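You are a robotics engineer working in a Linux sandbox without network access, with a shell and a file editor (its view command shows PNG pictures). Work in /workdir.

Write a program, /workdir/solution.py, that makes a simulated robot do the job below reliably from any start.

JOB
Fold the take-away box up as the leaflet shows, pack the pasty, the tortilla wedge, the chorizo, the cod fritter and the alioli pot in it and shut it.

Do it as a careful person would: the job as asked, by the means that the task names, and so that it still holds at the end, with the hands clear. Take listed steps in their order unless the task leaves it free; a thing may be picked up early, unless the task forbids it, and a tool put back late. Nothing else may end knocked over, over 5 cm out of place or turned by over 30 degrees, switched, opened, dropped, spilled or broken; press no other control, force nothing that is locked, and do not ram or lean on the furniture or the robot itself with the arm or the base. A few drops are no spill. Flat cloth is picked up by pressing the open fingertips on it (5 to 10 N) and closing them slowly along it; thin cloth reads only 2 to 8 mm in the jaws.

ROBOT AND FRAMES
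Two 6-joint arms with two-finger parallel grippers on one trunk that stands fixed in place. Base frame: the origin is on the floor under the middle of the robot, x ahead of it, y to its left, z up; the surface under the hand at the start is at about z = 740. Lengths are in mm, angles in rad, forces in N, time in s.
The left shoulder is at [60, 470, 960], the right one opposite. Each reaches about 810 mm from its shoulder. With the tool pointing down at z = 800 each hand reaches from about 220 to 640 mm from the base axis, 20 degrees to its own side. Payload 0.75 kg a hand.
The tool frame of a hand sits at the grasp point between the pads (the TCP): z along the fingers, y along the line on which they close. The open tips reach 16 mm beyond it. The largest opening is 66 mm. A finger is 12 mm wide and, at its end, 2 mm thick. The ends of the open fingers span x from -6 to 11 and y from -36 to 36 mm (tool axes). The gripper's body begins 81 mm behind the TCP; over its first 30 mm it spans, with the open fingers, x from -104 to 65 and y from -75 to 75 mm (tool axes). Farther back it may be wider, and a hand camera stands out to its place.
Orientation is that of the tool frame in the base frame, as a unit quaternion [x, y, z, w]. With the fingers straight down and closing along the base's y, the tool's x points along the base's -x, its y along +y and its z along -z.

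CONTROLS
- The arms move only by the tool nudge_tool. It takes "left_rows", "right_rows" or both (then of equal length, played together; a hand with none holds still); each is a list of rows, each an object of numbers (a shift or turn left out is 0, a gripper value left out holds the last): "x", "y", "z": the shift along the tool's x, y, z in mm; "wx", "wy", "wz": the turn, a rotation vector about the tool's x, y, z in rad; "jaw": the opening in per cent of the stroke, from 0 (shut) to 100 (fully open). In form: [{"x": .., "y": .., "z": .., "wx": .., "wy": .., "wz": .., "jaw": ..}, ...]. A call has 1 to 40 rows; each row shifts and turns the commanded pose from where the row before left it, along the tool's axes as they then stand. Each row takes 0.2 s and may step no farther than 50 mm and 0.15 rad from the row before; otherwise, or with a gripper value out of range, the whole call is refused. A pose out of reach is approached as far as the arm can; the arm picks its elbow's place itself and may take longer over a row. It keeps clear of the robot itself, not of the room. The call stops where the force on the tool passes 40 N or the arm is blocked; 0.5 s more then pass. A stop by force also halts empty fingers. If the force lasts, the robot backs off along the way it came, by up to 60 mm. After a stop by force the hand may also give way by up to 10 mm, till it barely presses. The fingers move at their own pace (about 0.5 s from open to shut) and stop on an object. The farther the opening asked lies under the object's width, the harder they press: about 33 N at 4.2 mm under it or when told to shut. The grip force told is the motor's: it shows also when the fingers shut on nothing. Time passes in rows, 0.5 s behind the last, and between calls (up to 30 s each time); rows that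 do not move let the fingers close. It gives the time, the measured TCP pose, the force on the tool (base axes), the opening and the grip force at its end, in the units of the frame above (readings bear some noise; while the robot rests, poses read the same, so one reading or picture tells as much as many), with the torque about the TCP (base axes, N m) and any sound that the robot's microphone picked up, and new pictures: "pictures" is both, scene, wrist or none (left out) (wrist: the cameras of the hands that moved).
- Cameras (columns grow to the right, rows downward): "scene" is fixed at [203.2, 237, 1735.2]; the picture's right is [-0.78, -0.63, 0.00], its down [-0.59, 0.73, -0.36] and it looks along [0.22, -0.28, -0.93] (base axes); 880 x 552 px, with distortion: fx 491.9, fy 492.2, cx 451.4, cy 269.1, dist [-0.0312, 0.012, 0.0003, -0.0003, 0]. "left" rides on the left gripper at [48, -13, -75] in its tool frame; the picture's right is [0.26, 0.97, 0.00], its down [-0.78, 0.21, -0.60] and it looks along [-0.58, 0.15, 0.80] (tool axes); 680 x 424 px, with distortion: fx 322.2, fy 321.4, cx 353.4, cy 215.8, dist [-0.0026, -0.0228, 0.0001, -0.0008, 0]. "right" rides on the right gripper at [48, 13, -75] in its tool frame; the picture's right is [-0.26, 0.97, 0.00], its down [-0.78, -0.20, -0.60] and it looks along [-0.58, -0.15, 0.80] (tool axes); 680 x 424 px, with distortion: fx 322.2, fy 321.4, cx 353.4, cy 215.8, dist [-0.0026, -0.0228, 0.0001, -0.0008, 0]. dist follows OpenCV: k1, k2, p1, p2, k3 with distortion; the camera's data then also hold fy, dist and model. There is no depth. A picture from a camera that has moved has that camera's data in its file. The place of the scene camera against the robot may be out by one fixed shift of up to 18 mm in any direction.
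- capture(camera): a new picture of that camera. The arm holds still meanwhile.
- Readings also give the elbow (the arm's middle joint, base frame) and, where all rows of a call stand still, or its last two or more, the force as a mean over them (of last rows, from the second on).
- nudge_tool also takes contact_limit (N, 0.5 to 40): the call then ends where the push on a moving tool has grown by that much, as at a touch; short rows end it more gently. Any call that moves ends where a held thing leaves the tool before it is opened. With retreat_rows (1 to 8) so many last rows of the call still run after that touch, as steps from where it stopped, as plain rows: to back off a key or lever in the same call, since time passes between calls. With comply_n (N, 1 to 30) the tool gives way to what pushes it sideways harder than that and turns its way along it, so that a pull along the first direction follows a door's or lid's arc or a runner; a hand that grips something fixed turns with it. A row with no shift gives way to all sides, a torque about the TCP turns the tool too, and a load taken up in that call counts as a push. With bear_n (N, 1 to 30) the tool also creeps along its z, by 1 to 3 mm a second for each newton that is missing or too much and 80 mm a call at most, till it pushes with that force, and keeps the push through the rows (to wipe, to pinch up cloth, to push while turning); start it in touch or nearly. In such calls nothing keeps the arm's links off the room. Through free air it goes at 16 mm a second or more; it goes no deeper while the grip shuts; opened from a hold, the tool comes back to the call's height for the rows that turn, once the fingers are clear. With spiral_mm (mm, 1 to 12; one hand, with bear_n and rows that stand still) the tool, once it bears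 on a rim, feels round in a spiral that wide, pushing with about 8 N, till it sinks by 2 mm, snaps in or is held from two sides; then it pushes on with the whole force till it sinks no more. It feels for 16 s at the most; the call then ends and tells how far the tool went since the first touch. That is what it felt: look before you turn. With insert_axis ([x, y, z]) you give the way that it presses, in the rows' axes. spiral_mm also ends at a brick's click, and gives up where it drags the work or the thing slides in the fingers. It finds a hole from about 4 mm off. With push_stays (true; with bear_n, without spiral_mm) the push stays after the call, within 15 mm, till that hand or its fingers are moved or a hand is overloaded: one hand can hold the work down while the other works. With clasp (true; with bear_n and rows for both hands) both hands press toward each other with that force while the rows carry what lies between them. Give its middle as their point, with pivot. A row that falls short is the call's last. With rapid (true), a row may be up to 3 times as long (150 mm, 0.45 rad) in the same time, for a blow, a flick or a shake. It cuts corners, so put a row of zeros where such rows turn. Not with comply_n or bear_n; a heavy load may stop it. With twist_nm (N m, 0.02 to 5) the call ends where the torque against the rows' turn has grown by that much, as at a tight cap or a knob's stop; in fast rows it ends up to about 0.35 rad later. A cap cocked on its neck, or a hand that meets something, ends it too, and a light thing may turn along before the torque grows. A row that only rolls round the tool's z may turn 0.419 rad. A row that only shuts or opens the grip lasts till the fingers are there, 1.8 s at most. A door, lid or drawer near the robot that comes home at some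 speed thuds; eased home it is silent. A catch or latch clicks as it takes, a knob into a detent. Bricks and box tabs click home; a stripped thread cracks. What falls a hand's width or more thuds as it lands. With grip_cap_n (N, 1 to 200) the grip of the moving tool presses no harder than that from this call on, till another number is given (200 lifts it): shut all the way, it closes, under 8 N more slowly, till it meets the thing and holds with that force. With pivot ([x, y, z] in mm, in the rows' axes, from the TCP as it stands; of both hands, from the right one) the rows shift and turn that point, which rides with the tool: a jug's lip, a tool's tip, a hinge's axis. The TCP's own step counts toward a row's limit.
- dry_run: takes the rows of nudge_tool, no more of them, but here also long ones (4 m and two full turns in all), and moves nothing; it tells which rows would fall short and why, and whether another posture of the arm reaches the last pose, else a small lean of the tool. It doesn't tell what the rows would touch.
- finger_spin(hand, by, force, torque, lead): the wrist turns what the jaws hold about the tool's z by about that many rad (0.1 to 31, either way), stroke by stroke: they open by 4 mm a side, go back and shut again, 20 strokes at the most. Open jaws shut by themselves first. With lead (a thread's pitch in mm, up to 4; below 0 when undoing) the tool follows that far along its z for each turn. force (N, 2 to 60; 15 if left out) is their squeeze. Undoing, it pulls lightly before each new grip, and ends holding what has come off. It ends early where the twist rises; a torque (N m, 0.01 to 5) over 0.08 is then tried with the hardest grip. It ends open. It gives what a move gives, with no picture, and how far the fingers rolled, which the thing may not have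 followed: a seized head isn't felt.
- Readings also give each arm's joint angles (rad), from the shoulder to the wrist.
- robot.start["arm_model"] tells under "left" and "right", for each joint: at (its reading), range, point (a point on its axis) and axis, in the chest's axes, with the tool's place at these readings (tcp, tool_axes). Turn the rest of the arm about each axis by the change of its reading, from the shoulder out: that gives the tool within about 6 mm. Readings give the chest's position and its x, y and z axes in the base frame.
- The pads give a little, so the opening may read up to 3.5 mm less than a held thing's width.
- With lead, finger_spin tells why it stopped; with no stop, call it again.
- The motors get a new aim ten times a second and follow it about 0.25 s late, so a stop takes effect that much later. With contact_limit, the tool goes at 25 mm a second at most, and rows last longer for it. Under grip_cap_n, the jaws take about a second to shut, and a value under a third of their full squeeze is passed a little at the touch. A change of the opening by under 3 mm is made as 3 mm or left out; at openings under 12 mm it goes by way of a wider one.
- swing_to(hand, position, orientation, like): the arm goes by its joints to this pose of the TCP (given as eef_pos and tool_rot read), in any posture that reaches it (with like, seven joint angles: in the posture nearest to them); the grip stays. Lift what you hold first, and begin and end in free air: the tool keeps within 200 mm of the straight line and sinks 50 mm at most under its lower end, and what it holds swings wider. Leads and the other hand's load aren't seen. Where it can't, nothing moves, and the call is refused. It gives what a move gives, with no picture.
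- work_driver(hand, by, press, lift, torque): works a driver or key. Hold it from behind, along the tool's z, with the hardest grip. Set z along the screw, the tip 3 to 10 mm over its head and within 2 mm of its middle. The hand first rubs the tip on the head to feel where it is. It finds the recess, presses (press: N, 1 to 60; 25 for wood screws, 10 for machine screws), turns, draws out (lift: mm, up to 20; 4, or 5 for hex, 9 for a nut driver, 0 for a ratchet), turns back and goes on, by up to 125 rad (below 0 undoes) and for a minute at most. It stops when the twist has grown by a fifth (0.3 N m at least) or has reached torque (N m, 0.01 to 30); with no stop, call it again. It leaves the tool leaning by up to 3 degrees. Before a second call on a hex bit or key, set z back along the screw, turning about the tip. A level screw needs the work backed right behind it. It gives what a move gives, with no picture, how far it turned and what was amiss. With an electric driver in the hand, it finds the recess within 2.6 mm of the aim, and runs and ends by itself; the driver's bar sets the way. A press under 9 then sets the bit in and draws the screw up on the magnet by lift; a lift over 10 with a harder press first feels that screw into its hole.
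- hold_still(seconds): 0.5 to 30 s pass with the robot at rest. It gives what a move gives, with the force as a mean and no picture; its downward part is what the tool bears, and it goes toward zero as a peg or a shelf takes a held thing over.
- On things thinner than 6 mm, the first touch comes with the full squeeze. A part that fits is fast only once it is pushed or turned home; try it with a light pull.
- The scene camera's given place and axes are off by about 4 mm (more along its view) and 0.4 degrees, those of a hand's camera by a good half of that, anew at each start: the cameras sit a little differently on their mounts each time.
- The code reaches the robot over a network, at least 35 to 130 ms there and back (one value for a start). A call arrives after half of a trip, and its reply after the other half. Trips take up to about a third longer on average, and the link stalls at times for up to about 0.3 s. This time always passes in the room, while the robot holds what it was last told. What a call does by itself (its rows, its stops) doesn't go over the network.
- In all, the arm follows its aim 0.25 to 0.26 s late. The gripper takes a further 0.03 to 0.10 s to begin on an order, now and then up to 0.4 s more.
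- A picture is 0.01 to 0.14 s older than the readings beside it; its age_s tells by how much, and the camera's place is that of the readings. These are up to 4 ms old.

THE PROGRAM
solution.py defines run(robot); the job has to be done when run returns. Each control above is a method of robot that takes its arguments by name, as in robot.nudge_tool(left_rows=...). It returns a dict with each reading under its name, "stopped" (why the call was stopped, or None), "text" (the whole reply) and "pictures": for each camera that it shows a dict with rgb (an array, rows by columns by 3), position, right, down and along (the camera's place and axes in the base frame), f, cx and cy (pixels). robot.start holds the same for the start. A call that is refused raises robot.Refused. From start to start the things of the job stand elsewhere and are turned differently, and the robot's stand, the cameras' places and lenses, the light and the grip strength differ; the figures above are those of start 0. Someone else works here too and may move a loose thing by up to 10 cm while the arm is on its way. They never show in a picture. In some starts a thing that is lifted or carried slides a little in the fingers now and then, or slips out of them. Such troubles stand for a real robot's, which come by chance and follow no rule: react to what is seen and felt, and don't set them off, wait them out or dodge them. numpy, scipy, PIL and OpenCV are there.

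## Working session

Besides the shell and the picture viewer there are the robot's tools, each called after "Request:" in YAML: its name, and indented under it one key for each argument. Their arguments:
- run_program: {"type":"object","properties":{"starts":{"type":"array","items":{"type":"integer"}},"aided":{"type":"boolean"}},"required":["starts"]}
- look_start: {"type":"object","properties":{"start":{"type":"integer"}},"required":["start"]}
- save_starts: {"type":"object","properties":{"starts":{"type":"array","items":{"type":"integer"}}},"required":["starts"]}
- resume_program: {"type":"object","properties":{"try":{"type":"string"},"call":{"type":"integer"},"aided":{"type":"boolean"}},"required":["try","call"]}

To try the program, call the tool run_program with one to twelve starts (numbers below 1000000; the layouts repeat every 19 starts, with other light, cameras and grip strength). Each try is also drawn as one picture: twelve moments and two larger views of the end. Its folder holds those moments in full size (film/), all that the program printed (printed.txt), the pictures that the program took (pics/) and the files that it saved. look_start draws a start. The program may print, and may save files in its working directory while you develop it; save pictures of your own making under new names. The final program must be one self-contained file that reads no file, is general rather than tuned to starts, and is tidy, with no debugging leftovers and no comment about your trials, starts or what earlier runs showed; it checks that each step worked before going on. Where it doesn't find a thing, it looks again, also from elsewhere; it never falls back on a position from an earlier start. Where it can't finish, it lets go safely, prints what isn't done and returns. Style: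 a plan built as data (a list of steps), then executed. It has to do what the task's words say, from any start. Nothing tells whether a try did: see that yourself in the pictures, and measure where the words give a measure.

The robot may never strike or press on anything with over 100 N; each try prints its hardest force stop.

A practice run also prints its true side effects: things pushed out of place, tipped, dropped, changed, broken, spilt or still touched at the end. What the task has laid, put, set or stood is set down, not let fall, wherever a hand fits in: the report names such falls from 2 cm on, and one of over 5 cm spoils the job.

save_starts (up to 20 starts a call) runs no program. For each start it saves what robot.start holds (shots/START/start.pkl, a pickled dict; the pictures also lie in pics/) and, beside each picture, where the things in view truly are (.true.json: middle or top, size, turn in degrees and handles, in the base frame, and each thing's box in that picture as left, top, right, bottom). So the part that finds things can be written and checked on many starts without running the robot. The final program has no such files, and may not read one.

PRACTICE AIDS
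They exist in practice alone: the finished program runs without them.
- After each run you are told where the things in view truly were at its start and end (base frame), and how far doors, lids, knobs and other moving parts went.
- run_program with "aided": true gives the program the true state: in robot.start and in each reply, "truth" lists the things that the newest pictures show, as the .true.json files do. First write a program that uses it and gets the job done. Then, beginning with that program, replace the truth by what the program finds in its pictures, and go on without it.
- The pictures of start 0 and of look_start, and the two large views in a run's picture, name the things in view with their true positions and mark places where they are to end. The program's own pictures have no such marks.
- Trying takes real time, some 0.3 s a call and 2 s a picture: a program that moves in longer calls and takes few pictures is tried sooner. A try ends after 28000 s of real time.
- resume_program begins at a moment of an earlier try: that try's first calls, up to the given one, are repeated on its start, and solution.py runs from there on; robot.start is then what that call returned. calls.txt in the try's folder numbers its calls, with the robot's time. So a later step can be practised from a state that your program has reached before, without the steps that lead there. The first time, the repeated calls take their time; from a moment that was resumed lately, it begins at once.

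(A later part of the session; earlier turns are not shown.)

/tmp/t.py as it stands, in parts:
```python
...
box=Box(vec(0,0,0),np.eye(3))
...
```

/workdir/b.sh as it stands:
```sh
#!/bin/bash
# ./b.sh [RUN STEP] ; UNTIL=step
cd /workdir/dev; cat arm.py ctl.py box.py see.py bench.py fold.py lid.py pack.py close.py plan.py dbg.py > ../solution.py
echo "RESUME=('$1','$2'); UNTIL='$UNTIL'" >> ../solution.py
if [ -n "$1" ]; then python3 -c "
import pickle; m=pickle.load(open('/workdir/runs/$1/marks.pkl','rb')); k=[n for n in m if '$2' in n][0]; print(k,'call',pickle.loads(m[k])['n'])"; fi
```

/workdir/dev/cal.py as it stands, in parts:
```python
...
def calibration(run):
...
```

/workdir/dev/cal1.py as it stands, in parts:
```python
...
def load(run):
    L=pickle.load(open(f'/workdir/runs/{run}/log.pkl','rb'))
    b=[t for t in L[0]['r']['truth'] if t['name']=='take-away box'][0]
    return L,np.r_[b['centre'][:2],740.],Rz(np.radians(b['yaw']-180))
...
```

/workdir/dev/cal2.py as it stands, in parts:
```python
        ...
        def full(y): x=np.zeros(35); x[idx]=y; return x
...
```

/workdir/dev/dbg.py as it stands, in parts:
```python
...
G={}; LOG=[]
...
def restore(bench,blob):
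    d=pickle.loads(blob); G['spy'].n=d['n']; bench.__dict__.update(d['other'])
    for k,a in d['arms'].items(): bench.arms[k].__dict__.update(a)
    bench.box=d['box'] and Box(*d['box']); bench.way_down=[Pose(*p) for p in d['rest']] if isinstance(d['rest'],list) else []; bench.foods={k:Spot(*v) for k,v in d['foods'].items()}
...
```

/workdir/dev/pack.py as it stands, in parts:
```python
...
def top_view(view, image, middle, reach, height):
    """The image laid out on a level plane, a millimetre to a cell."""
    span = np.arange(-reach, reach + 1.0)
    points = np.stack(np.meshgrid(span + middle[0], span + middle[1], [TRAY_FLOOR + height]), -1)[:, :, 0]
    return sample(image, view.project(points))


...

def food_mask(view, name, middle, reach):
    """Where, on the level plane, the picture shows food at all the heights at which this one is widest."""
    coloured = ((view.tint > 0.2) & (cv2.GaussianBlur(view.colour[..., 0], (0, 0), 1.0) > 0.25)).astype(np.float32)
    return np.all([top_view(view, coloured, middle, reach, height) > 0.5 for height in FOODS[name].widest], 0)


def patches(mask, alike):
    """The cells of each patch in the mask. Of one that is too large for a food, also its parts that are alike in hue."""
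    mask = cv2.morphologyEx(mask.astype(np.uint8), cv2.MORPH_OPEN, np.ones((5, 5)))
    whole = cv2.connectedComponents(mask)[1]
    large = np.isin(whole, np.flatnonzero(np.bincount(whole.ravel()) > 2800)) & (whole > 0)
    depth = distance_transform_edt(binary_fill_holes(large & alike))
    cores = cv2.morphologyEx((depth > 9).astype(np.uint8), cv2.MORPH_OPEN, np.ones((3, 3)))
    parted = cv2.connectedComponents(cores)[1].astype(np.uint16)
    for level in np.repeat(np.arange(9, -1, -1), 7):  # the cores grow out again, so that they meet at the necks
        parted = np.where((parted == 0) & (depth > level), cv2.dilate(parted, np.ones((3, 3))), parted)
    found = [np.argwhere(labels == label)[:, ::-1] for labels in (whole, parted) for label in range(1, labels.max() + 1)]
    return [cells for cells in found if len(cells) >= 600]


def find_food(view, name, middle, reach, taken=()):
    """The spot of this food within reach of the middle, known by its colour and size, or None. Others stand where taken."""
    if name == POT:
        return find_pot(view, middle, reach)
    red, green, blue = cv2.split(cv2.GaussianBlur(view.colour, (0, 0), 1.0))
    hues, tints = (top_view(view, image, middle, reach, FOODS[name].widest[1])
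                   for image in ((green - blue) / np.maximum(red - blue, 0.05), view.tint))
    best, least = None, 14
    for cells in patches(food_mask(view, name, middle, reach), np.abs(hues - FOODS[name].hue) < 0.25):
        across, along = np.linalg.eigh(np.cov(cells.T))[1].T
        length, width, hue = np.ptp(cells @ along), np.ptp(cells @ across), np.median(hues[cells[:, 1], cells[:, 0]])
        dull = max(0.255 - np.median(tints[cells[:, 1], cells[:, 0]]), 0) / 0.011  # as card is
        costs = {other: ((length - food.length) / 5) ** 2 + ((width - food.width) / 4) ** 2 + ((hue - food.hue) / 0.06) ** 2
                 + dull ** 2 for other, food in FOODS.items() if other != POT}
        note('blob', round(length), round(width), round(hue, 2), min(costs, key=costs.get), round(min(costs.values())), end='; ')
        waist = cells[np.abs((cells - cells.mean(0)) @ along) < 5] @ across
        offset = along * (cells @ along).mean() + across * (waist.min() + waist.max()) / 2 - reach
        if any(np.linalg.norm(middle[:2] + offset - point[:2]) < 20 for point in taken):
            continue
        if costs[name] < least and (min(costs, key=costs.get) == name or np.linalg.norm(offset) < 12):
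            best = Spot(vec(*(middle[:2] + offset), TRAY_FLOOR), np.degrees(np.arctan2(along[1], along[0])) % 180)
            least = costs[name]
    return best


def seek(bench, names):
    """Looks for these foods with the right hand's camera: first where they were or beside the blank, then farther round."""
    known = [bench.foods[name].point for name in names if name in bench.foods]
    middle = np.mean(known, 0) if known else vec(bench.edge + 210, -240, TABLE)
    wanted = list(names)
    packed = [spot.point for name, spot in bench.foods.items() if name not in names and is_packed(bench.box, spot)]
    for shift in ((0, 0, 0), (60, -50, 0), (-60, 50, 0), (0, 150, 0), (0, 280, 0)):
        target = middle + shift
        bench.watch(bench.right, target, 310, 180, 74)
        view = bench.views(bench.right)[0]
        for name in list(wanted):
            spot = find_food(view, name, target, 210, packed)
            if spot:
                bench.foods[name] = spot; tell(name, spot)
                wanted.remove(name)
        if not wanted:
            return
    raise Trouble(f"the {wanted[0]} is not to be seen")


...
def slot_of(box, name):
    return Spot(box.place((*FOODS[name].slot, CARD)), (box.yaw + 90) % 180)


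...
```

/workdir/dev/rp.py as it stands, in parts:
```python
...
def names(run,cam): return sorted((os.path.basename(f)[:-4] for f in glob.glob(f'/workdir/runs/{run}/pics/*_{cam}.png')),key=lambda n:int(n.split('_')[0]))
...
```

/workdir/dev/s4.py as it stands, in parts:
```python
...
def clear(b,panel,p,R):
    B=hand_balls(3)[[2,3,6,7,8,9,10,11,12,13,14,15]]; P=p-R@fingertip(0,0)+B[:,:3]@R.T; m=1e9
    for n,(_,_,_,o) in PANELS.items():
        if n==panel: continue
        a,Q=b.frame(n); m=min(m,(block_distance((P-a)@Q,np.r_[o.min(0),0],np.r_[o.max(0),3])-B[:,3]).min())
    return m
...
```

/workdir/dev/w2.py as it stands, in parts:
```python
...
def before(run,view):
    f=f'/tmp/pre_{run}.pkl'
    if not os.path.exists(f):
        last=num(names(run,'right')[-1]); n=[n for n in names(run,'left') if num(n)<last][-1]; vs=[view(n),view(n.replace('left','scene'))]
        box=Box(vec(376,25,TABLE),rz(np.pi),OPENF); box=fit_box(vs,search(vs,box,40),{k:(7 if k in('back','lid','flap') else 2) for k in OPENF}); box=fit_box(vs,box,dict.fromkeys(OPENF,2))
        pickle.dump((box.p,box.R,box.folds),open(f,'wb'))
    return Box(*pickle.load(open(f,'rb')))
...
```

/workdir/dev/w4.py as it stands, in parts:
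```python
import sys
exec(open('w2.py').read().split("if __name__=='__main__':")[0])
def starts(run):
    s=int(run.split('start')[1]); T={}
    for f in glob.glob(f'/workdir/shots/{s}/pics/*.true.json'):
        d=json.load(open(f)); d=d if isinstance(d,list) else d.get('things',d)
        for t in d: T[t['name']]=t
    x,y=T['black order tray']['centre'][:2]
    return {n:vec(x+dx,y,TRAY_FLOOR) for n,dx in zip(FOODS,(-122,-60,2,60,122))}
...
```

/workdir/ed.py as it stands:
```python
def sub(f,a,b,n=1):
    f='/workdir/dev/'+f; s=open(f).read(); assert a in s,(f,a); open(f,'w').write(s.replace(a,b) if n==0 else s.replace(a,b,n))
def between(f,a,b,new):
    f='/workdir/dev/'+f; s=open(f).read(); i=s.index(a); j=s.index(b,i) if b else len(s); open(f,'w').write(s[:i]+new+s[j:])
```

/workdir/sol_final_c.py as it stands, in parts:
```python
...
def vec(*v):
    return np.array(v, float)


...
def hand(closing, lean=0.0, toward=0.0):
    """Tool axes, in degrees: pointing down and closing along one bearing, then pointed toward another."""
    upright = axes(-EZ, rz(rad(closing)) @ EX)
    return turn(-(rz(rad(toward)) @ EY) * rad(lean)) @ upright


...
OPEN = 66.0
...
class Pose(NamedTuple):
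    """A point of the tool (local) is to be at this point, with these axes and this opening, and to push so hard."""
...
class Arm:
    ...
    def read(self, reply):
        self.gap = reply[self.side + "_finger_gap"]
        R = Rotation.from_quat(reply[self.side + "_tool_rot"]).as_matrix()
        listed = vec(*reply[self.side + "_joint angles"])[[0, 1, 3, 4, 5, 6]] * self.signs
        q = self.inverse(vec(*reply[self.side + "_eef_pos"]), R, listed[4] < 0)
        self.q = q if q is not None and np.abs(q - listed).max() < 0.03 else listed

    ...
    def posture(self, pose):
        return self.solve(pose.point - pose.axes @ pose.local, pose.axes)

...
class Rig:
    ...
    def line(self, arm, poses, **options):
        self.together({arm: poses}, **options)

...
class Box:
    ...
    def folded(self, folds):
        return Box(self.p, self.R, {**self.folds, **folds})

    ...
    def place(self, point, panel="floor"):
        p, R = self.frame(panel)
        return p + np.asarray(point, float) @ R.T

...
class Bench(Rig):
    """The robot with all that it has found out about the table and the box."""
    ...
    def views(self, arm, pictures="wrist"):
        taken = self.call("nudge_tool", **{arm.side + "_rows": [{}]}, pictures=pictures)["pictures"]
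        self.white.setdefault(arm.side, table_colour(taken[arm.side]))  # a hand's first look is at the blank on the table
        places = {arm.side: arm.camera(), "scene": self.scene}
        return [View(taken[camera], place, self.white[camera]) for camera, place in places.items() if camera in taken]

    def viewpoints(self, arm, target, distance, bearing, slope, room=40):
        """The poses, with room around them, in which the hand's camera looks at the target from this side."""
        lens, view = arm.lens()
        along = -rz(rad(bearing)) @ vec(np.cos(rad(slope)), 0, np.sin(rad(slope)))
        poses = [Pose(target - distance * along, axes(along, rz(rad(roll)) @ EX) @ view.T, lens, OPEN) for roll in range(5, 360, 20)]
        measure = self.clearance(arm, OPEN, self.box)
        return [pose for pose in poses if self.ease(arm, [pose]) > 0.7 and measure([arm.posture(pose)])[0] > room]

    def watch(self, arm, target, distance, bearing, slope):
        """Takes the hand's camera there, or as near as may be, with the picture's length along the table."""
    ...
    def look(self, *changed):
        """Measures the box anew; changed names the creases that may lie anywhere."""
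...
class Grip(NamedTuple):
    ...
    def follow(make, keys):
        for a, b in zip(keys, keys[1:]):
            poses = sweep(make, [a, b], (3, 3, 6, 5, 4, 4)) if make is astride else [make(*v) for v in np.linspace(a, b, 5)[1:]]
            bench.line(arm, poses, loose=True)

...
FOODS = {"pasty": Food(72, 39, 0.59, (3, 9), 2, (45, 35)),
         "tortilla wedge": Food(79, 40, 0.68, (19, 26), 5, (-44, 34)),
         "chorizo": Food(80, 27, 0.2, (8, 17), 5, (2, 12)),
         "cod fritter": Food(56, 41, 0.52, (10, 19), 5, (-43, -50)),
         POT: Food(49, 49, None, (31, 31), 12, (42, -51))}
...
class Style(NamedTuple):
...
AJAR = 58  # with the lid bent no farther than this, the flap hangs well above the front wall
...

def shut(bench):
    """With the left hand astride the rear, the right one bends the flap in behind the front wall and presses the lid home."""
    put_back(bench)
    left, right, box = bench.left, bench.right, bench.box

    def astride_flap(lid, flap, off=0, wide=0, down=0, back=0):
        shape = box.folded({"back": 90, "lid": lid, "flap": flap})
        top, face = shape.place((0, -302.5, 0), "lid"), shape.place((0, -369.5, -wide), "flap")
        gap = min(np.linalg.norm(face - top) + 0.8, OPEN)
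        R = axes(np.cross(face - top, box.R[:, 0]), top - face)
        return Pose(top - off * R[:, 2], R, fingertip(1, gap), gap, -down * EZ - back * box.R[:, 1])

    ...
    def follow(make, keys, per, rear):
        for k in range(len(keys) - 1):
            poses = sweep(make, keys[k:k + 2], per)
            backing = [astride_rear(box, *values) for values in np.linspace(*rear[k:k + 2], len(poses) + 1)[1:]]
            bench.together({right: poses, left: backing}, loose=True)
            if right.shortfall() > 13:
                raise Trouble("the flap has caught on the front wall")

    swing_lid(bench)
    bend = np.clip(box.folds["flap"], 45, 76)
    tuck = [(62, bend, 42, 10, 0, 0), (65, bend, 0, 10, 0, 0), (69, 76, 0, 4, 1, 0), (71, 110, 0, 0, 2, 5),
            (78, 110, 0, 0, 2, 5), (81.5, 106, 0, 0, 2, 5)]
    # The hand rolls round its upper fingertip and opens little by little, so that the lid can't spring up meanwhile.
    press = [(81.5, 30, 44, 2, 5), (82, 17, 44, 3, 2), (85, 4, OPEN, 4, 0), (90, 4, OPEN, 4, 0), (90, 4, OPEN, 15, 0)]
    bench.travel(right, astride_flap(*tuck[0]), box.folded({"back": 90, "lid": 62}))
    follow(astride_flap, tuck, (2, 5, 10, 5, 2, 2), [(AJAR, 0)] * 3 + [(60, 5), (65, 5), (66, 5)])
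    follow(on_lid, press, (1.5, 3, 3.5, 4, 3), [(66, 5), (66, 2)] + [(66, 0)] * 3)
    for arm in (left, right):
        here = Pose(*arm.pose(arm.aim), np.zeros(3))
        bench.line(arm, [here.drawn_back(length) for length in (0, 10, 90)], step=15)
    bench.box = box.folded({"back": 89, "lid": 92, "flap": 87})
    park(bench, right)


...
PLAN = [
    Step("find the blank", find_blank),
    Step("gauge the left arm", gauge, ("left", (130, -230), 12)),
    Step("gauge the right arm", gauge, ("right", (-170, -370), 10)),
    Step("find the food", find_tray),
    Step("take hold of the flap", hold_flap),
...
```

```bash
cd /workdir/dev && python3 - <<'E'
s=open('w4.py').read()
s=s.replace("x,y=T['black order tray']['centre'][:2]","k=next(i for i,n in enumerate(FOODS) if n in T); x,y=T[list(FOODS)[k]]['centre'][:2]; x-=(-122,-60,2,60,122)[k]")
open('w4.py','w').write(s)
E
cat > w5.py <<'E'
import pickle,numpy as np
from collections import defaultdict
np.set_printoptions(precision=3,suppress=True,linewidth=200)
D=defaultdict(list)
for k in '01':
    for run,n,l,F in pickle.load(open(f'/tmp/col{k}.pkl','rb')):
        if F[:,0].min()>.1 and F[:,3].min()>.25 and np.ptp(F[:,1])<.3: D[l].append(np.median(F,0))
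for l,A in sorted(D.items()):
    A=np.array(A); print(f'{l:15s}',len(A),*[n+str(np.percentile(A[:,i],(0,2,50,98,100))) for i,n in enumerate(('tint','hue','yel','red'))][:3])
E
export OMP_NUM_THREADS=1 OPENBLAS_NUM_THREADS=1; (python3 w4.py 0 & python3 w4.py 1; wait); python3 w5.py
```

```text
card back       126 tint[0.116 0.116 0.123 0.13  0.132] hue[0.52  0.525 0.546 0.573 0.585] yel[0.062 0.063 0.067 0.072 0.074]
card far side   120 tint[0.126 0.133 0.221 0.254 0.267] hue[0.461 0.483 0.534 0.6   0.613] yel[0.07  0.076 0.114 0.133 0.137]
card floor      403 tint[0.114 0.117 0.146 0.267 0.279] hue[0.516 0.526 0.569 0.625 0.64 ] yel[0.062 0.063 0.085 0.161 0.177]
card front      215 tint[0.131 0.147 0.163 0.237 0.252] hue[0.486 0.499 0.575 0.622 0.626] yel[0.071 0.085 0.096 0.125 0.132]
card lid        15 tint[0.125 0.126 0.13  0.141 0.143] hue[0.533 0.537 0.559 0.586 0.591] yel[0.069 0.069 0.073 0.079 0.08 ]
card near side  196 tint[0.11  0.116 0.142 0.173 0.186] hue[0.47  0.492 0.525 0.596 0.605] yel[0.06  0.062 0.075 0.099 0.107]
chorizo         189 tint[0.272 0.295 0.405 0.447 0.456] hue[0.103 0.13  0.16  0.179 0.186] yel[0.028 0.039 0.065 0.079 0.082]
cod fritter     221 tint[0.292 0.297 0.308 0.32  0.324] hue[0.52  0.522 0.533 0.56  0.562] yel[0.154 0.157 0.164 0.173 0.174]
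pasty           133 tint[0.268 0.27  0.286 0.306 0.308] hue[0.554 0.558 0.578 0.6   0.683] yel[0.149 0.152 0.167 0.18  0.202]
tortilla wedge  147 tint[0.203 0.207 0.3   0.32  0.322] hue[0.629 0.643 0.683 0.7   0.701] yel[0.132 0.134 0.204 0.222 0.224]
```

```bash
cd /workdir/dev && python3 - <<'E'
import pickle,numpy as np
from collections import defaultdict
np.set_printoptions(precision=3,suppress=True,linewidth=200)
import matplotlib
E
python3 - <<'E'
import pickle,numpy as np,cv2
from collections import defaultdict
np.set_printoptions(precision=3,suppress=True,linewidth=200)
D=defaultdict(list); im=np.full((600,900,3),255,np.uint8)
col={'pasty':(0,140,255),'tortilla wedge':(0,200,0),'chorizo':(0,0,220),'cod fritter':(200,0,200)}
for k in '01':
    for run,n,l,F in pickle.load(open(f'/tmp/col{k}.pkl','rb')):
        if F[:,0].min()>.1 and F[:,3].min()>.25 and np.ptp(F[:,1])<.3:
            t,h,y,r=F.T  # r-b = t*S, g-b = h*t*S, S=3r-(2-h)*t*S
            S=3*r/(1+(2-h)*t); c=t*S
            D[l].append((np.median(c),np.percentile(c,5),np.percentile(c,95),np.median(t)))
            cv2.circle(im,(int(np.median(t)*1800),600-int(np.median(c)*700)),2,col.get(l,(90,60,0)),-1)
for l,A in sorted(D.items()):
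    A=np.array(A); print(f'{l:15s}',len(A),*[n+str(np.percentile(A[:,i],(0,2,50,98,100))) for i,n in enumerate(('r-b','p5','p95'))])
for t in (.1,.2,.3,.4): cv2.line(im,(int(t*1800),0),(int(t*1800),600),(200,200,200)); cv2.putText(im,'tint %.1f'%t,(int(t*1800),595),0,.5,(0,0,0))
for c in (.2,.3,.4,.5,.6): cv2.line(im,(0,600-int(c*700)),(900,600-int(c*700)),(200,200,200)); cv2.putText(im,'r-b %.1f'%c,(0,600-int(c*700)),0,.5,(0,0,0))
cv2.imwrite('/tmp/a.png',im)
E
```

```text
card back       126 r-b[0.193 0.199 0.24  0.277 0.284] p5[0.186 0.193 0.232 0.271 0.275] p95[0.199 0.205 0.245 0.283 0.291]
card far side   120 r-b[0.12  0.127 0.152 0.205 0.227] p5[0.096 0.113 0.143 0.187 0.2  ] p95[0.127 0.138 0.163 0.219 0.233]
card floor      403 r-b[0.106 0.123 0.186 0.469 0.531] p5[0.088 0.102 0.16  0.262 0.29 ] p95[0.122 0.141 0.219 0.597 0.65 ]
card front      215 r-b[0.132 0.139 0.174 0.22  0.265] p5[0.106 0.13  0.161 0.205 0.242] p95[0.139 0.146 0.182 0.236 0.28 ]
card lid        15 r-b[0.196 0.201 0.228 0.246 0.248] p5[0.191 0.195 0.222 0.236 0.236] p95[0.202 0.207 0.231 0.253 0.256]
card near side  196 r-b[0.105 0.123 0.17  0.229 0.267] p5[0.096 0.104 0.159 0.216 0.256] p95[0.112 0.136 0.183 0.238 0.279]
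chorizo         189 r-b[0.392 0.415 0.497 0.564 0.582] p5[0.224 0.263 0.383 0.494 0.5  ] p95[0.452 0.472 0.54  0.599 0.672]
cod fritter     221 r-b[0.412 0.427 0.531 0.59  0.658] p5[0.316 0.365 0.473 0.542 0.564] p95[0.449 0.476 0.565 0.621 0.695]
pasty           133 r-b[0.455 0.474 0.536 0.61  0.645] p5[0.297 0.374 0.465 0.559 0.579] p95[0.518 0.523 0.563 0.635 0.667]
tortilla wedge  147 r-b[0.426 0.443 0.617 0.702 0.752] p5[0.244 0.345 0.562 0.65  0.681] p95[0.456 0.489 0.643 0.727 0.787]Traceback (most recent call last):
  File "<stdin>", line 4, in <module>
ModuleNotFoundError: No module named 'matplotlib'
```

View /tmp/a.png

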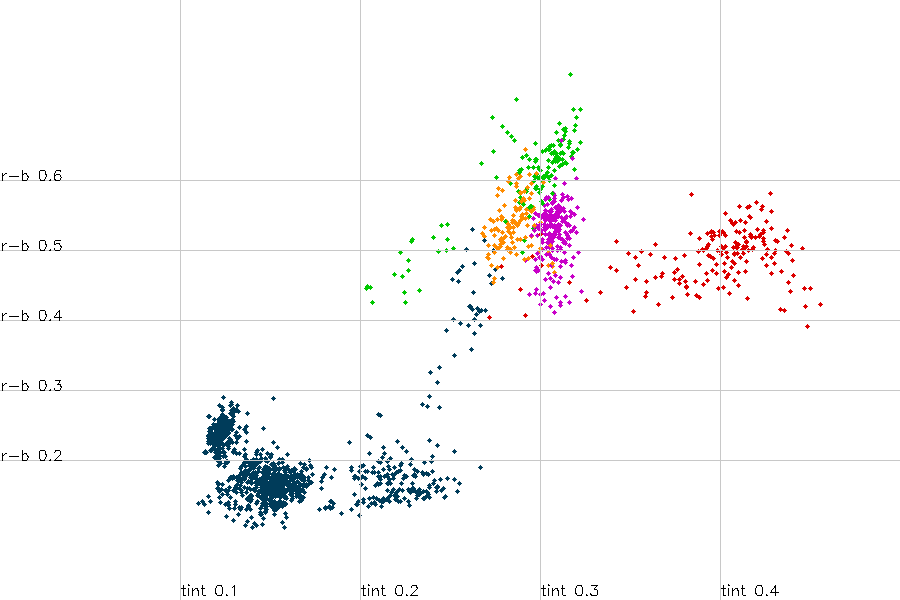

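```bash
cd /workdir && cp dev/pack.py /tmp/pack_c.py && python3 - <<'E'
from ed import *
between('pack.py','def food_mask','def patches','''def vividness(view):
    """Over 0.25 for food and mostly under 0.2 for card. Sheen pales a food's tint, but its red stays as far above its blue."""
    return np.maximum(view.tint, 0.62 * cv2.GaussianBlur(view.colour[..., 0] - view.colour[..., 2], (0, 0), 1.0))


def food_mask(view, name, middle, reach):
    """Where, on the level plane, the picture shows food at all the heights at which this one is widest."""
    coloured = ((vividness(view) > 0.2) & (cv2.GaussianBlur(view.colour[..., 0], (0, 0), 1.0) > 0.25)).astype(np.float32)
    return np.all([top_view(view, coloured, middle, reach, height) > 0.5 for height in FOODS[name].widest], 0)


''')
sub('pack.py','''    hues, tints = (top_view(view, image, middle, reach, FOODS[name].widest[1])
                   for image in ((green - blue) / np.maximum(red - blue, 0.05), view.tint))''','''    hues, vivid = (top_view(view, image, middle, reach, FOODS[name].widest[1])
                   for image in ((green - blue) / np.maximum(red - blue, 0.05), vividness(view)))''')
sub('pack.py','np.median(tints[cells','np.median(vivid[cells')
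E
cd dev; cat > w6.py <<'E'
import sys
exec(open('w4.py').read().split("if __name__=='__main__':")[0])
old=dict(globals()); s=open('/tmp/pack_c.py').read(); exec(s[s.index('def food_mask'):s.index('def seek')],old)
costs=[]
def note(*a,**k):
    if a[0]=='blob': costs.append(a[1:])
out=[]
for run in RUNS[int(sys.argv[1])::2]:
    view=calibration(run); pre=before(run,view); S=starts(run)
    for n in names(run,'right')[11:]:
        v=view(n); p,R=v.place; c=p+R[:,2]*(744-p[2])/R[2,2]
        for name in list(FOODS)[:4]:
            costs.clear(); a=find_food(v,name,c,150); b=old['find_food'](v,name,c,150)
            off=lambda s: None if s is None else (np.linalg.norm((s.point-S[name])[:2]),np.linalg.norm((s.point-slot_of(pre,name).point)[:2]))
            out.append((run,n,name,p[2],off(a),off(b),a and b and np.linalg.norm(a.point-b.point),[x for x in costs if x[3]==name]))
pickle.dump(out,open(f'/tmp/det{sys.argv[1]}.pkl','wb'))
E
export OMP_NUM_THREADS=1 OPENBLAS_NUM_THREADS=1; time (python3 w6.py 0 & python3 w6.py 1; wait); cat > w7.py <<'E'
import pickle,numpy as np
from collections import Counter
D=sum((pickle.load(open(f'/tmp/det{k}.pkl','rb')) for k in '01'),[]); C=Counter()
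for run,n,name,z,a,b,d,cs in D:
    ok=lambda o: 'none' if o is None else 'ok' if min(o)<18 else 'other'
    C[name,ok(a),ok(b)]+=1
    if ok(a)!=ok(b) and ok(a)!='ok' or d and d>3: print(run[4:],n[:3],name,int(z),a and np.round(a),b and np.round(b),d and round(d),cs)
for k in sorted(C): print(k,C[k])
for name in ('pasty','tortilla wedge','chorizo','cod fritter'):
    c=[min(x[4] for x in cs) for run,n,nm,z,a,b,d,cs in D if nm==name and a and a[0]<8 and z<900 and cs]; print(name,len(c),np.percentile(c,(50,90,97,100)))
E
python3 w7.py | cut -c1-170
```

```text
Traceback (most recent call last):
  File "/workdir/dev/w6.py", line 2, in <module>
    exec(open('w4.py').read().split("if __name__=='__main__':")[0])
    ~~~~^^^^^^^^^^^^^^^^^^^^^^^^^^^^^^^^^^^^^^^^^^^^^^^^^^^^^^^^^^^
  File "<string>", line 2
    exec(open('w2.py').read().split("
                                    ^
SyntaxError: unterminated string literal (detected at line 2)
Traceback (most recent call last):
  File "/workdir/dev/w6.py", line 2, in <module>
    exec(open('w4.py').read().split("if __name__=='__main__':")[0])
    ~~~~^^^^^^^^^^^^^^^^^^^^^^^^^^^^^^^^^^^^^^^^^^^^^^^^^^^^^^^^^^^
  File "<string>", line 2
    exec(open('w2.py').read().split("
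                                    ^
SyntaxError: unterminated string literal (detected at line 2)

real	0m0.032s
user	0m0.052s
sys	0m0.008s
Traceback (most recent call last):
  File "/workdir/dev/w7.py", line 3, in <module>
    D=sum((pickle.load(open(f'/tmp/det{k}.pkl','rb')) for k in '01'),[]); C=Counter()
  File "/workdir/dev/w7.py", line 3, in <genexpr>
    D=sum((pickle.load(open(f'/tmp/det{k}.pkl','rb')) for k in '01'),[]); C=Counter()
                       ~~~~^^^^^^^^^^^^^^^^^^^^^^^^^
FileNotFoundError: [Errno 2] No such file or directory: '/tmp/det0.pkl'
```

```bash
cd /workdir/dev; sed -i "s/exec(open('w4.py').read().split(\"if __name__=='__main__':\")\[0\])/exec(open('w4.py').read().rsplit(\"if __name__=='__main__':\",1)[0])/" w6.py; export OMP_NUM_THREADS=1 OPENBLAS_NUM_THREADS=1; time (python3 w6.py 0 & python3 w6.py 1; wait); python3 w7.py | cut -c1-170
```

```text
start302 426 chorizo 920 [327.   3.] [325.   3.] 5 [(81, 27, np.float32(0.18), 'chorizo', 0)]
start306 405 chorizo 914 [249.   1.] [248.   5.] 6 [(81, 26, np.float32(0.18), 'chorizo', 0)]
start310 400 chorizo 918 [295.   3.] [294.   2.] 5 [(79, 26, np.float32(0.17), 'chorizo', 0)]
start404 402 chorizo 914 [271.   4.] [270.   6.] 5 [(80, 25, np.float32(0.18), 'chorizo', 0)]
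start408 406 chorizo 918 [249.   1.] [248.   6.] 6 [(81, 27, np.float32(0.19), 'chorizo', 0)]
start410 432 chorizo 913 [329.   3.] [328.   3.] 5 [(80, 26, np.float32(0.18), 'chorizo', 0)]
start416 399 chorizo 917 [326.   3.] [324.   2.] 5 [(81, 27, np.float32(0.18), 'chorizo', 0)]
start420 407 chorizo 922 [253.   3.] [250.   3.] 5 [(81, 27, np.float32(0.2), 'chorizo', 0)]
start303 403 chorizo 920 [284.   5.] [282.   7.] 5 [(80, 25, np.float32(0.18), 'chorizo', 0)]
start307 398 chorizo 922 [296.   2.] [294.   4.] 5 [(80, 27, np.float32(0.19), 'chorizo', 0)]
start401 409 chorizo 917 [250.   3.] [248.   3.] 6 [(82, 27, np.float32(0.19), 'chorizo', 0)]
start403 425 chorizo 922 [232.   3.] [232.   5.] 5 [(80, 26, np.float32(0.18), 'chorizo', 0)]
start405 423 chorizo 919 [298.   4.] [295.   6.] 5 [(79, 25, np.float32(0.17), 'chorizo', 0)]
start407 330 chorizo 903 [  8. 278.] [ 14. 283.] 6 [(72, 27, np.float32(0.16), 'chorizo', 3)]
start409 333 cod fritter 899 [116. 294.] None None [(45, 38, np.float32(0.69), 'cod fritter', 14)]
start409 399 chorizo 917 [231.   2.] [229.   4.] 6 [(81, 26, np.float32(0.18), 'chorizo', 0)]
start411 426 chorizo 915 [279.   2.] [278.   5.] 4 [(79, 25, np.float32(0.18), 'chorizo', 0)]
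start413 411 chorizo 921 [225.   6.] [224.   5.] 6 [(80, 26, np.float32(0.19), 'chorizo', 0)]
start421 405 chorizo 922 [296.   3.] [295.   3.] 6 [(79, 26, np.float32(0.18), 'chorizo', 0)]
start423 365 cod fritter 897 [109. 348.] None None [(45, 38, np.float32(0.7), 'cod fritter', 14)]
('chorizo', 'none', 'none') 412
('chorizo', 'ok', 'none') 5
('chorizo', 'ok', 'ok') 364
('chorizo', 'other', 'other') 3
('cod fritter', 'none', 'none') 159
('cod fritter', 'ok', 'ok') 400
('cod fritter', 'other', 'none') 2
('cod fritter', 'other', 'other') 223
('pasty', 'none', 'none') 449
('pasty', 'ok', 'ok') 259
('pasty', 'other', 'other') 76
('tortilla wedge', 'none', 'none') 490
('tortilla wedge', 'ok', 'none') 3
('tortilla wedge', 'ok', 'ok') 286
('tortilla wedge', 'other', 'other') 5
pasty 59 [1. 1. 1. 1.]
tortilla wedge 27 [1. 1. 1. 1.]
chorizo 57 [ 0.   2.2  8.  14. ]
cod fritter 78 [1. 4. 6. 8.]
real	2m24.230s
user	4m43.854s
sys	0m0.587s
```

```bash
cd /workdir/dev; python3 - <<'E'
import pickle,numpy as np
from collections import Counter,defaultdict
D=sum((pickle.load(open(f'/tmp/det{k}.pkl','rb')) for k in '01'),[]); C=defaultdict(list)
for run,n,name,z,a,b,d,cs in D:
    if a and min(a)>=18: C[name,run[4:]].append((n[:3],int(a[0]),int(a[1]),min(x[4] for x in cs) if cs else -1))
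for k in sorted(C)[:14]+sorted(C)[-12:]: print(k,len(C[k]),C[k][:5])
print([(r[4:],n[:3],int(z),cs) for r,n,nm,z,a,b,d,cs in D if nm=='chorizo' and a and a[0]<8 and z<900 and cs and min(x[4] for x in cs)>5])
E
```

```text
('chorizo', 'start405') 3 [('389', 70, 280, 1), ('393', 70, 279, 1), ('395', 70, 279, 1)]
('cod fritter', 'start300') 7 [('359', 186, 382, -1), ('363', 182, 375, 4), ('365', 182, 374, 3), ('374', 377, 119, 3), ('391', 369, 123, 1)]
('cod fritter', 'start301') 7 [('346', 185, 402, -1), ('350', 115, 397, 13), ('352', 181, 407, 4), ('361', 315, 126, 4), ('378', 330, 111, 3)]
('cod fritter', 'start302') 6 [('341', 180, 389, -1), ('347', 176, 395, 3), ('373', 360, 110, 13), ('411', 57, 394, 0), ('415', 57, 394, 0)]
('cod fritter', 'start303') 6 [('337', 182, 339, -1), ('341', 177, 332, 4), ('343', 177, 331, 3), ('352', 309, 119, 3), ('369', 303, 123, 1)]
('cod fritter', 'start304') 7 [('343', 186, 387, -1), ('347', 183, 392, 4), ('349', 183, 393, 3), ('358', 339, 124, 3), ('375', 340, 120, 1)]
('cod fritter', 'start305') 7 [('328', 190, 328, -1), ('332', 186, 323, 4), ('334', 186, 322, 3), ('343', 336, 120, 3), ('360', 347, 111, 12)]
('cod fritter', 'start306') 5 [('339', 188, 281, -1), ('343', 184, 286, 4), ('345', 185, 287, 4), ('354', 294, 128, 4), ('388', 299, 119, 2)]
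('cod fritter', 'start307') 6 [('332', 186, 326, -1), ('338', 182, 319, 3), ('347', 336, 118, 3), ('364', 332, 122, 1), ('381', 335, 117, 2)]
('cod fritter', 'start308') 6 [('329', 183, 296, -1), ('333', 180, 289, 4), ('335', 180, 288, 3), ('344', 265, 118, 3), ('378', 264, 117, 2)]
('cod fritter', 'start309') 3 [('335', 186, 361, -1), ('341', 183, 353, 3), ('367', 274, 123, 2)]
('cod fritter', 'start310') 5 [('334', 185, 330, -1), ('338', 183, 324, 4), ('340', 183, 324, 3), ('349', 336, 121, 3), ('383', 333, 120, 2)]
('cod fritter', 'start311') 5 [('323', 180, 389, -1), ('329', 177, 380, 2), ('355', 349, 114, 3), ('372', 346, 119, 1), ('407', 354, 119, 4)]
('cod fritter', 'start400') 5 [('333', 191, 330, -1), ('339', 190, 337, 4), ('349', 330, 128, 4), ('385', 334, 119, 2), ('422', 346, 121, 4)]
('pasty', 'start414') 2 [('340', 64, 321, -1), ('376', 179, 371, -1)]
('pasty', 'start415') 4 [('350', 66, 301, -1), ('371', 68, 301, -1), ('392', 68, 301, -1), ('428', 183, 320, -1)]
('pasty', 'start416') 2 [('347', 72, 307, -1), ('383', 189, 345, -1)]
('pasty', 'start417') 4 [('353', 74, 259, -1), ('374', 74, 258, -1), ('395', 74, 258, -1), ('416', 74, 259, -1)]
('pasty', 'start418') 2 [('351', 68, 310, -1), ('387', 185, 346, -1)]
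('pasty', 'start419') 2 [('350', 62, 272, -1), ('386', 179, 329, -1)]
('pasty', 'start420') 3 [('355', 71, 232, -1), ('371', 129, 132, 13), ('391', 189, 305, -1)]
('pasty', 'start421') 2 [('353', 71, 274, -1), ('389', 189, 336, -1)]
('pasty', 'start422') 2 [('361', 71, 212, -1), ('397', 187, 269, -1)]
('pasty', 'start423') 1 [('415', 193, 277, -1)]
('tortilla wedge', 'start401') 2 [('361', 63, 198, 0), ('363', 62, 197, 0)]
('tortilla wedge', 'start410') 3 [('380', 52, 322, 0), ('384', 52, 322, 1), ('386', 52, 321, 1)]
[('start404', '338', 870, [(67, 29, np.float32(0.15), 'chorizo', 7)]), ('start301', '352', 875, [(66, 26, np.float32(0.17), 'chorizo', 8)]), ('start311', '327', 898, [(62, 27, np.float32(0.16), 'chorizo', 14)]), ('start421', '341', 877, [(66, 28, np.float32(0.15), 'chorizo', 8)])]
```

```bash
cd /workdir/dev; cat fake.py | head -40; cat > w8.py <<'E'
import sys,pickle,glob
exec(''.join(open(f'/workdir/dev/{n}.py').read() for n in 'arm ctl box see bench fold lid pack close plan dbg'.split()))
class Fake:
    start=pickle.load(open('/workdir/shots/0/start.pkl','rb')); Refused=KeyError
V=[(d,b,s) for d in (300,360) for b in (90,135,160,180) for s in (35,45,55)]
tot={v:[] for v in V}
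for run in sorted(glob.glob('/workdir/runs/108_start3*'))+sorted(glob.glob('/workdir/runs/086_start*')):
    M=pickle.load(open(run+'/marks.pkl','rb'))
    if 'shut the box' not in M: continue
    G['spy']=Spy(Fake()); b=Bench(Fake()); restore(b,M['shut the box']); b.box=b.box.folded({'back':89,'lid':92,'flap':87})
    b.right.q=b.right.posture(Pose(vec(380,-420,960),hand(90),gap=OPEN))
    mid=(2*b.box.p+b.box.place((0,-246,0),'lid'))/3
    for v in V: tot[v].append(len(b.viewpoints(b.left,mid,*v)))
for v in V: print(v,*tot[v])
E
python3 w8.py
```

```text
"""Offline dry run of the whole plan: python3 fake.py [starts]"""
import os,pickle,sys,json,glob,time,numpy as np
ns={}; exec(open('/workdir/solution.py').read(),ns); globals().update(ns)
for k in('say','note','report','tell'): ns[k]=lambda *a,**k:None
if os.environ.get('NOTE'): ns['note']=lambda *a,**k: print('    ',*a) if 'Style' in str(a) or 'ease' in str(a) or 'Grip' in str(a) else None
class Fake(Bench):
    def anchor(s,a): pass
    def call(s,*a,**k): pass
    def play(s,paths,**o):
        for arm,path in paths.items():
            m=s.m.setdefault(arm.side[0],dict(jump=0,reach=0,q4=9,lim=9,room=999,rows=0))
            m['room']=min(m['room'],s.clearance(arm,30,None,False)([p[0] for p in path]).min())
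            for q,_,_,g in path:
                p,R=arm.forward(q); m['jump']=max(m['jump'],np.abs(q-arm.aim).max()); m['reach']=max(m['reach'],np.linalg.norm(p-R[:,2]*WRIST_TO_TCP-arm.shoulder)); m['q4']=min(m['q4'],q[4]); m['lim']=min(m['lim'],np.minimum(q-JOINT_RANGE[:,0],JOINT_RANGE[:,1]-q).min())
                arm.aim=arm.q=q; m['rows']+=1
                if g is not None: arm.gap=max(g,2) if 'grip_cap_n' not in o or o['grip_cap_n']>5 else s.width
            arm.push=path[-1][2]
    def views(s,arm,p=None): return [None,None]
    def overview(s): return None
    def look(s,*c,arm=None):
        s.watch(s.left,(s.box.p+s.box.place((0,-246,0),'lid')/2)/1.5,*s.vantage); return s.box
def dry(n,verbose=False,only=''):
    st=pickle.load(open(f'/workdir/shots/{n}/start.pkl','rb')); d=json.load(open(glob.glob(f'/workdir/shots/{n}/pics/*scene.true.json')[0])); d=d.get('things',d) if isinstance(d,dict) else d; T={x['name']:x for x in d}
    b=Fake(type('R',(),dict(start=st))); t=T['take-away box']; tr=T['black order tray']['centre']; b.clicks=2
    b.box=Box(vec(*t['centre'][:2],TABLE),rz(rad(t['yaw']-180))); b.edge=tr[0]-210; b.far=max(b.far,b.box.p[0]+175)
    F={k:Spot(vec(tr[0]+dx,tr[1],TRAY_FLOOR),90+a) for k,dx,a in(('pasty',-122,4),('tortilla wedge',-60,0),('chorizo',2,-6),('cod fritter',60,8),(POT,122,0))}
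    ns['find_food']=lambda v,name,m,r: b.foods.get(name,F[name]); ns['scan_fold']=lambda v,b,p:b; ns['fit_camera']=lambda v,*a:(type('V',(),dict(place=None)),None); ns['agreement']=lambda *a:(100,0); ns['fit_arm']=lambda arm,s,box,u:(arm.errors,box,0)
    for step in PLAN[1:]:
        b.m={}; t0=time.time()
        if step.do is pack: b.width=FOODS[step.given[0]].width
        try:
            step.do(b,*step.given)
            if step.folds: b.look()
        except Trouble as e: print(n,step.name,'TROUBLE',e)
        bad=any(m['jump']>.45 or m['reach']>600 or m['q4']<.2 or m['lim']<.1 or m['room']<8 for m in b.m.values())
        if verbose or bad or (only and only in step.name): print(n,step.name[:28],*[s+' '+' '.join(f'{k} {v:.2f}' if abs(v)<5 else f'{k} {v:.0f}' for k,v in m.items()) for s,m in b.m.items()],'%.1fs'%(time.time()-t0),sep=' | ')
if __name__=='__main__':
    for n in sys.argv[1:]: dry(int(n),len(sys.argv)==2)
(300, 90, 35) 13 12 14 13 16 14 14 13 15 14 14 14 13 13 15 14 14 14 13 12 13
(300, 90, 45) 15 14 15 15 15 15 15 15 15 15 15 15 15 15 15 15 15 15 14 14 14
(300, 90, 55) 16 16 16 15 15 15 16 15 16 16 16 16 16 16 16 16 16 16 16 16 16
(300, 135, 35) 6 6 7 6 6 6 7 6 6 7 7 6 7 7 6 8 6 6 6 6 7
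(300, 135, 45) 14 14 13 14 14 13 13 13 14 13 13 13 13 13 14 14 13 13 13 13 13
(300, 135, 55) 18 17 17 17 18 18 16 16 18 15 15 15 15 16 17 15 15 17 16 16 15
(300, 160, 35) 0 0 0 0 0 0 0 0 0 0 0 0 0 0 0 0 0 0 0 0 0
(300, 160, 45) 8 8 7 8 8 8 7 8 9 7 7 7 7 8 9 7 7 8 8 8 7
(300, 160, 55) 14 14 13 13 14 13 14 12 15 13 14 13 13 14 14 13 13 14 13 13 13
(300, 180, 35) 0 0 0 0 0 0 0 0 0 0 0 0 0 0 0 0 0 0 0 0 0
(300, 180, 45) 9 9 9 8 9 9 9 9 9 9 9 8 9 10 10 9 9 9 8 8 8
(300, 180, 55) 14 14 14 14 15 14 13 13 15 13 14 13 13 14 14 13 13 14 13 13 13
(360, 90, 35) 16 16 16 15 16 15 17 15 15 16 16 16 17 15 16 16 16 17 16 15 15
(360, 90, 45) 16 16 16 15 15 15 16 15 15 16 16 16 16 16 16 16 16 16 16 16 14
(360, 90, 55) 15 15 15 15 15 15 15 15 15 15 15 15 15 15 15 15 15 15 15 15 15
(360, 135, 35) 9 10 9 10 10 9 9 9 9 9 9 9 9 9 9 9 8 9 9 9 9
(360, 135, 45) 14 14 14 14 14 14 14 14 14 13 14 14 13 14 14 14 13 14 13 13 13
(360, 135, 55) 18 18 18 18 18 18 18 18 18 18 18 18 18 18 18 18 18 18 18 18 18
(360, 160, 35) 7 6 7 6 6 6 4 5 6 5 7 4 4 6 7 6 7 5 5 4 4
(360, 160, 45) 13 14 13 13 14 13 14 13 14 14 14 13 13 13 14 13 14 14 12 13 11
(360, 160, 55) 15 15 15 15 15 15 15 15 15 15 15 15 15 15 15 15 15 15 15 15 15
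(360, 180, 35) 6 6 6 7 7 7 4 6 7 4 6 3 3 8 6 6 6 4 4 5 5
(360, 180, 45) 13 13 13 15 15 15 14 15 16 13 14 13 12 15 13 12 13 14 13 14 14
(360, 180, 55) 14 14 14 14 14 14 14 14 14 14 14 14 14 14 14 14 14 14 14 14 15
```

```bash
cd /workdir && ./b.sh && python3 - <<'E'
s=open('dev/close.py').read(); f=s[s.index('def shut('):]
f=f.replace('def shut(','def stage(').replace("follow(astride_flap, tuck, (2, 5, 10, 5, 2, 2), [(AJAR, 0)] * 3 + [(60, 5), (65, 5), (66, 5)])","follow(astride_flap, tuck[:5], (2, 5, 10, 5, 2, 2), [(AJAR, 0)] * 3 + [(60, 5), (65, 5)]); bench.line(right,[astride_flap(76,88,0,6)]*2,loose=True)")
f=f.replace("    follow(on_lid, press, (1.5, 3, 3.5, 4, 3), [(66, 5), (66, 2)] + [(66, 0)] * 3)\n","").replace('"lid": 92','"lid": 70')
extra=f+'''
def tour(bench,tag):
    mid=(2*bench.box.p+bench.box.place((0,-246,0),'lid'))/3; keep=[]
    for v in ((400,100,68),(360,135,45),(360,135,35),(360,180,45),(360,160,45)):
        bench.watch(bench.left,mid,*v); views=bench.views(bench.left,'both')
        keep.append((v,G['spy'].n,[w.place for w in views],dict(G['spy'].ang),G['spy'].things.get('take-away box inside top')))
    b=bench.box; pickle.dump((keep,bench.white,(b.p,b.R,b.folds)),open(tag+'.pkl','wb'))
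    print(tag,*['%.0f'%G['spy'].ang[k] for k in ('back','lid','flap')])
def both(bench):
    if 'staged' not in G:
        G['staged']=1; stage(bench); tour(bench,'ajar'); bench.look('back','lid','flap')
    shut(bench); tour(bench,'shut')
PLAN[-1]=PLAN[-1]._replace(do=both)
'''
open('solution.py','a').write(extra)
E
python3 -c "import ast;ast.parse(open('/workdir/solution.py').read())"; tail -32 solution.py | head -18
```

```text
            poses = sweep(make, keys[k:k + 2], per)
            backing = [astride_rear(box, *values) for values in np.linspace(*rear[k:k + 2], len(poses) + 1)[1:]]
            bench.together({right: poses, left: backing}, loose=True); say(str(keys[k + 1]), right)
            if right.shortfall() > 13:
                raise Trouble("the flap has caught on the front wall")

    swing_lid(bench)
    bend = np.clip(box.folds["flap"], 45, 76)
    tuck = [(62, bend, 42, 10, 0, 0), (65, bend, 0, 10, 0, 0), (69, 76, 0, 4, 1, 0), (71, 110, 0, 0, 2, 5),
            (78, 110, 0, 0, 2, 5), (81.5, 106, 0, 0, 2, 5)]
    # The hand rolls round its upper fingertip and opens little by little, so that the lid can't spring up meanwhile.
    press = [(81.5, 30, 44, 2, 5), (82, 17, 44, 3, 2), (85, 4, OPEN, 4, 0), (90, 4, OPEN, 4, 0), (90, 4, OPEN, 15, 0)]
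    bench.travel(right, astride_flap(*tuck[0]), box.folded({"back": 90, "lid": 62}))
    follow(astride_flap, tuck[:5], (2, 5, 10, 5, 2, 2), [(AJAR, 0)] * 3 + [(60, 5), (65, 5)]); bench.line(right,[astride_flap(76,88,0,6)]*2,loose=True)
    for arm in (left, right):
        here = Pose(*arm.pose(arm.aim), np.zeros(3))
        bench.line(arm, [here.drawn_back(length) for length in (0, 10, 90)], step=15); say('off', arm)
    bench.box = box.folded({"back": 89, "lid": 70, "flap": 87})
```

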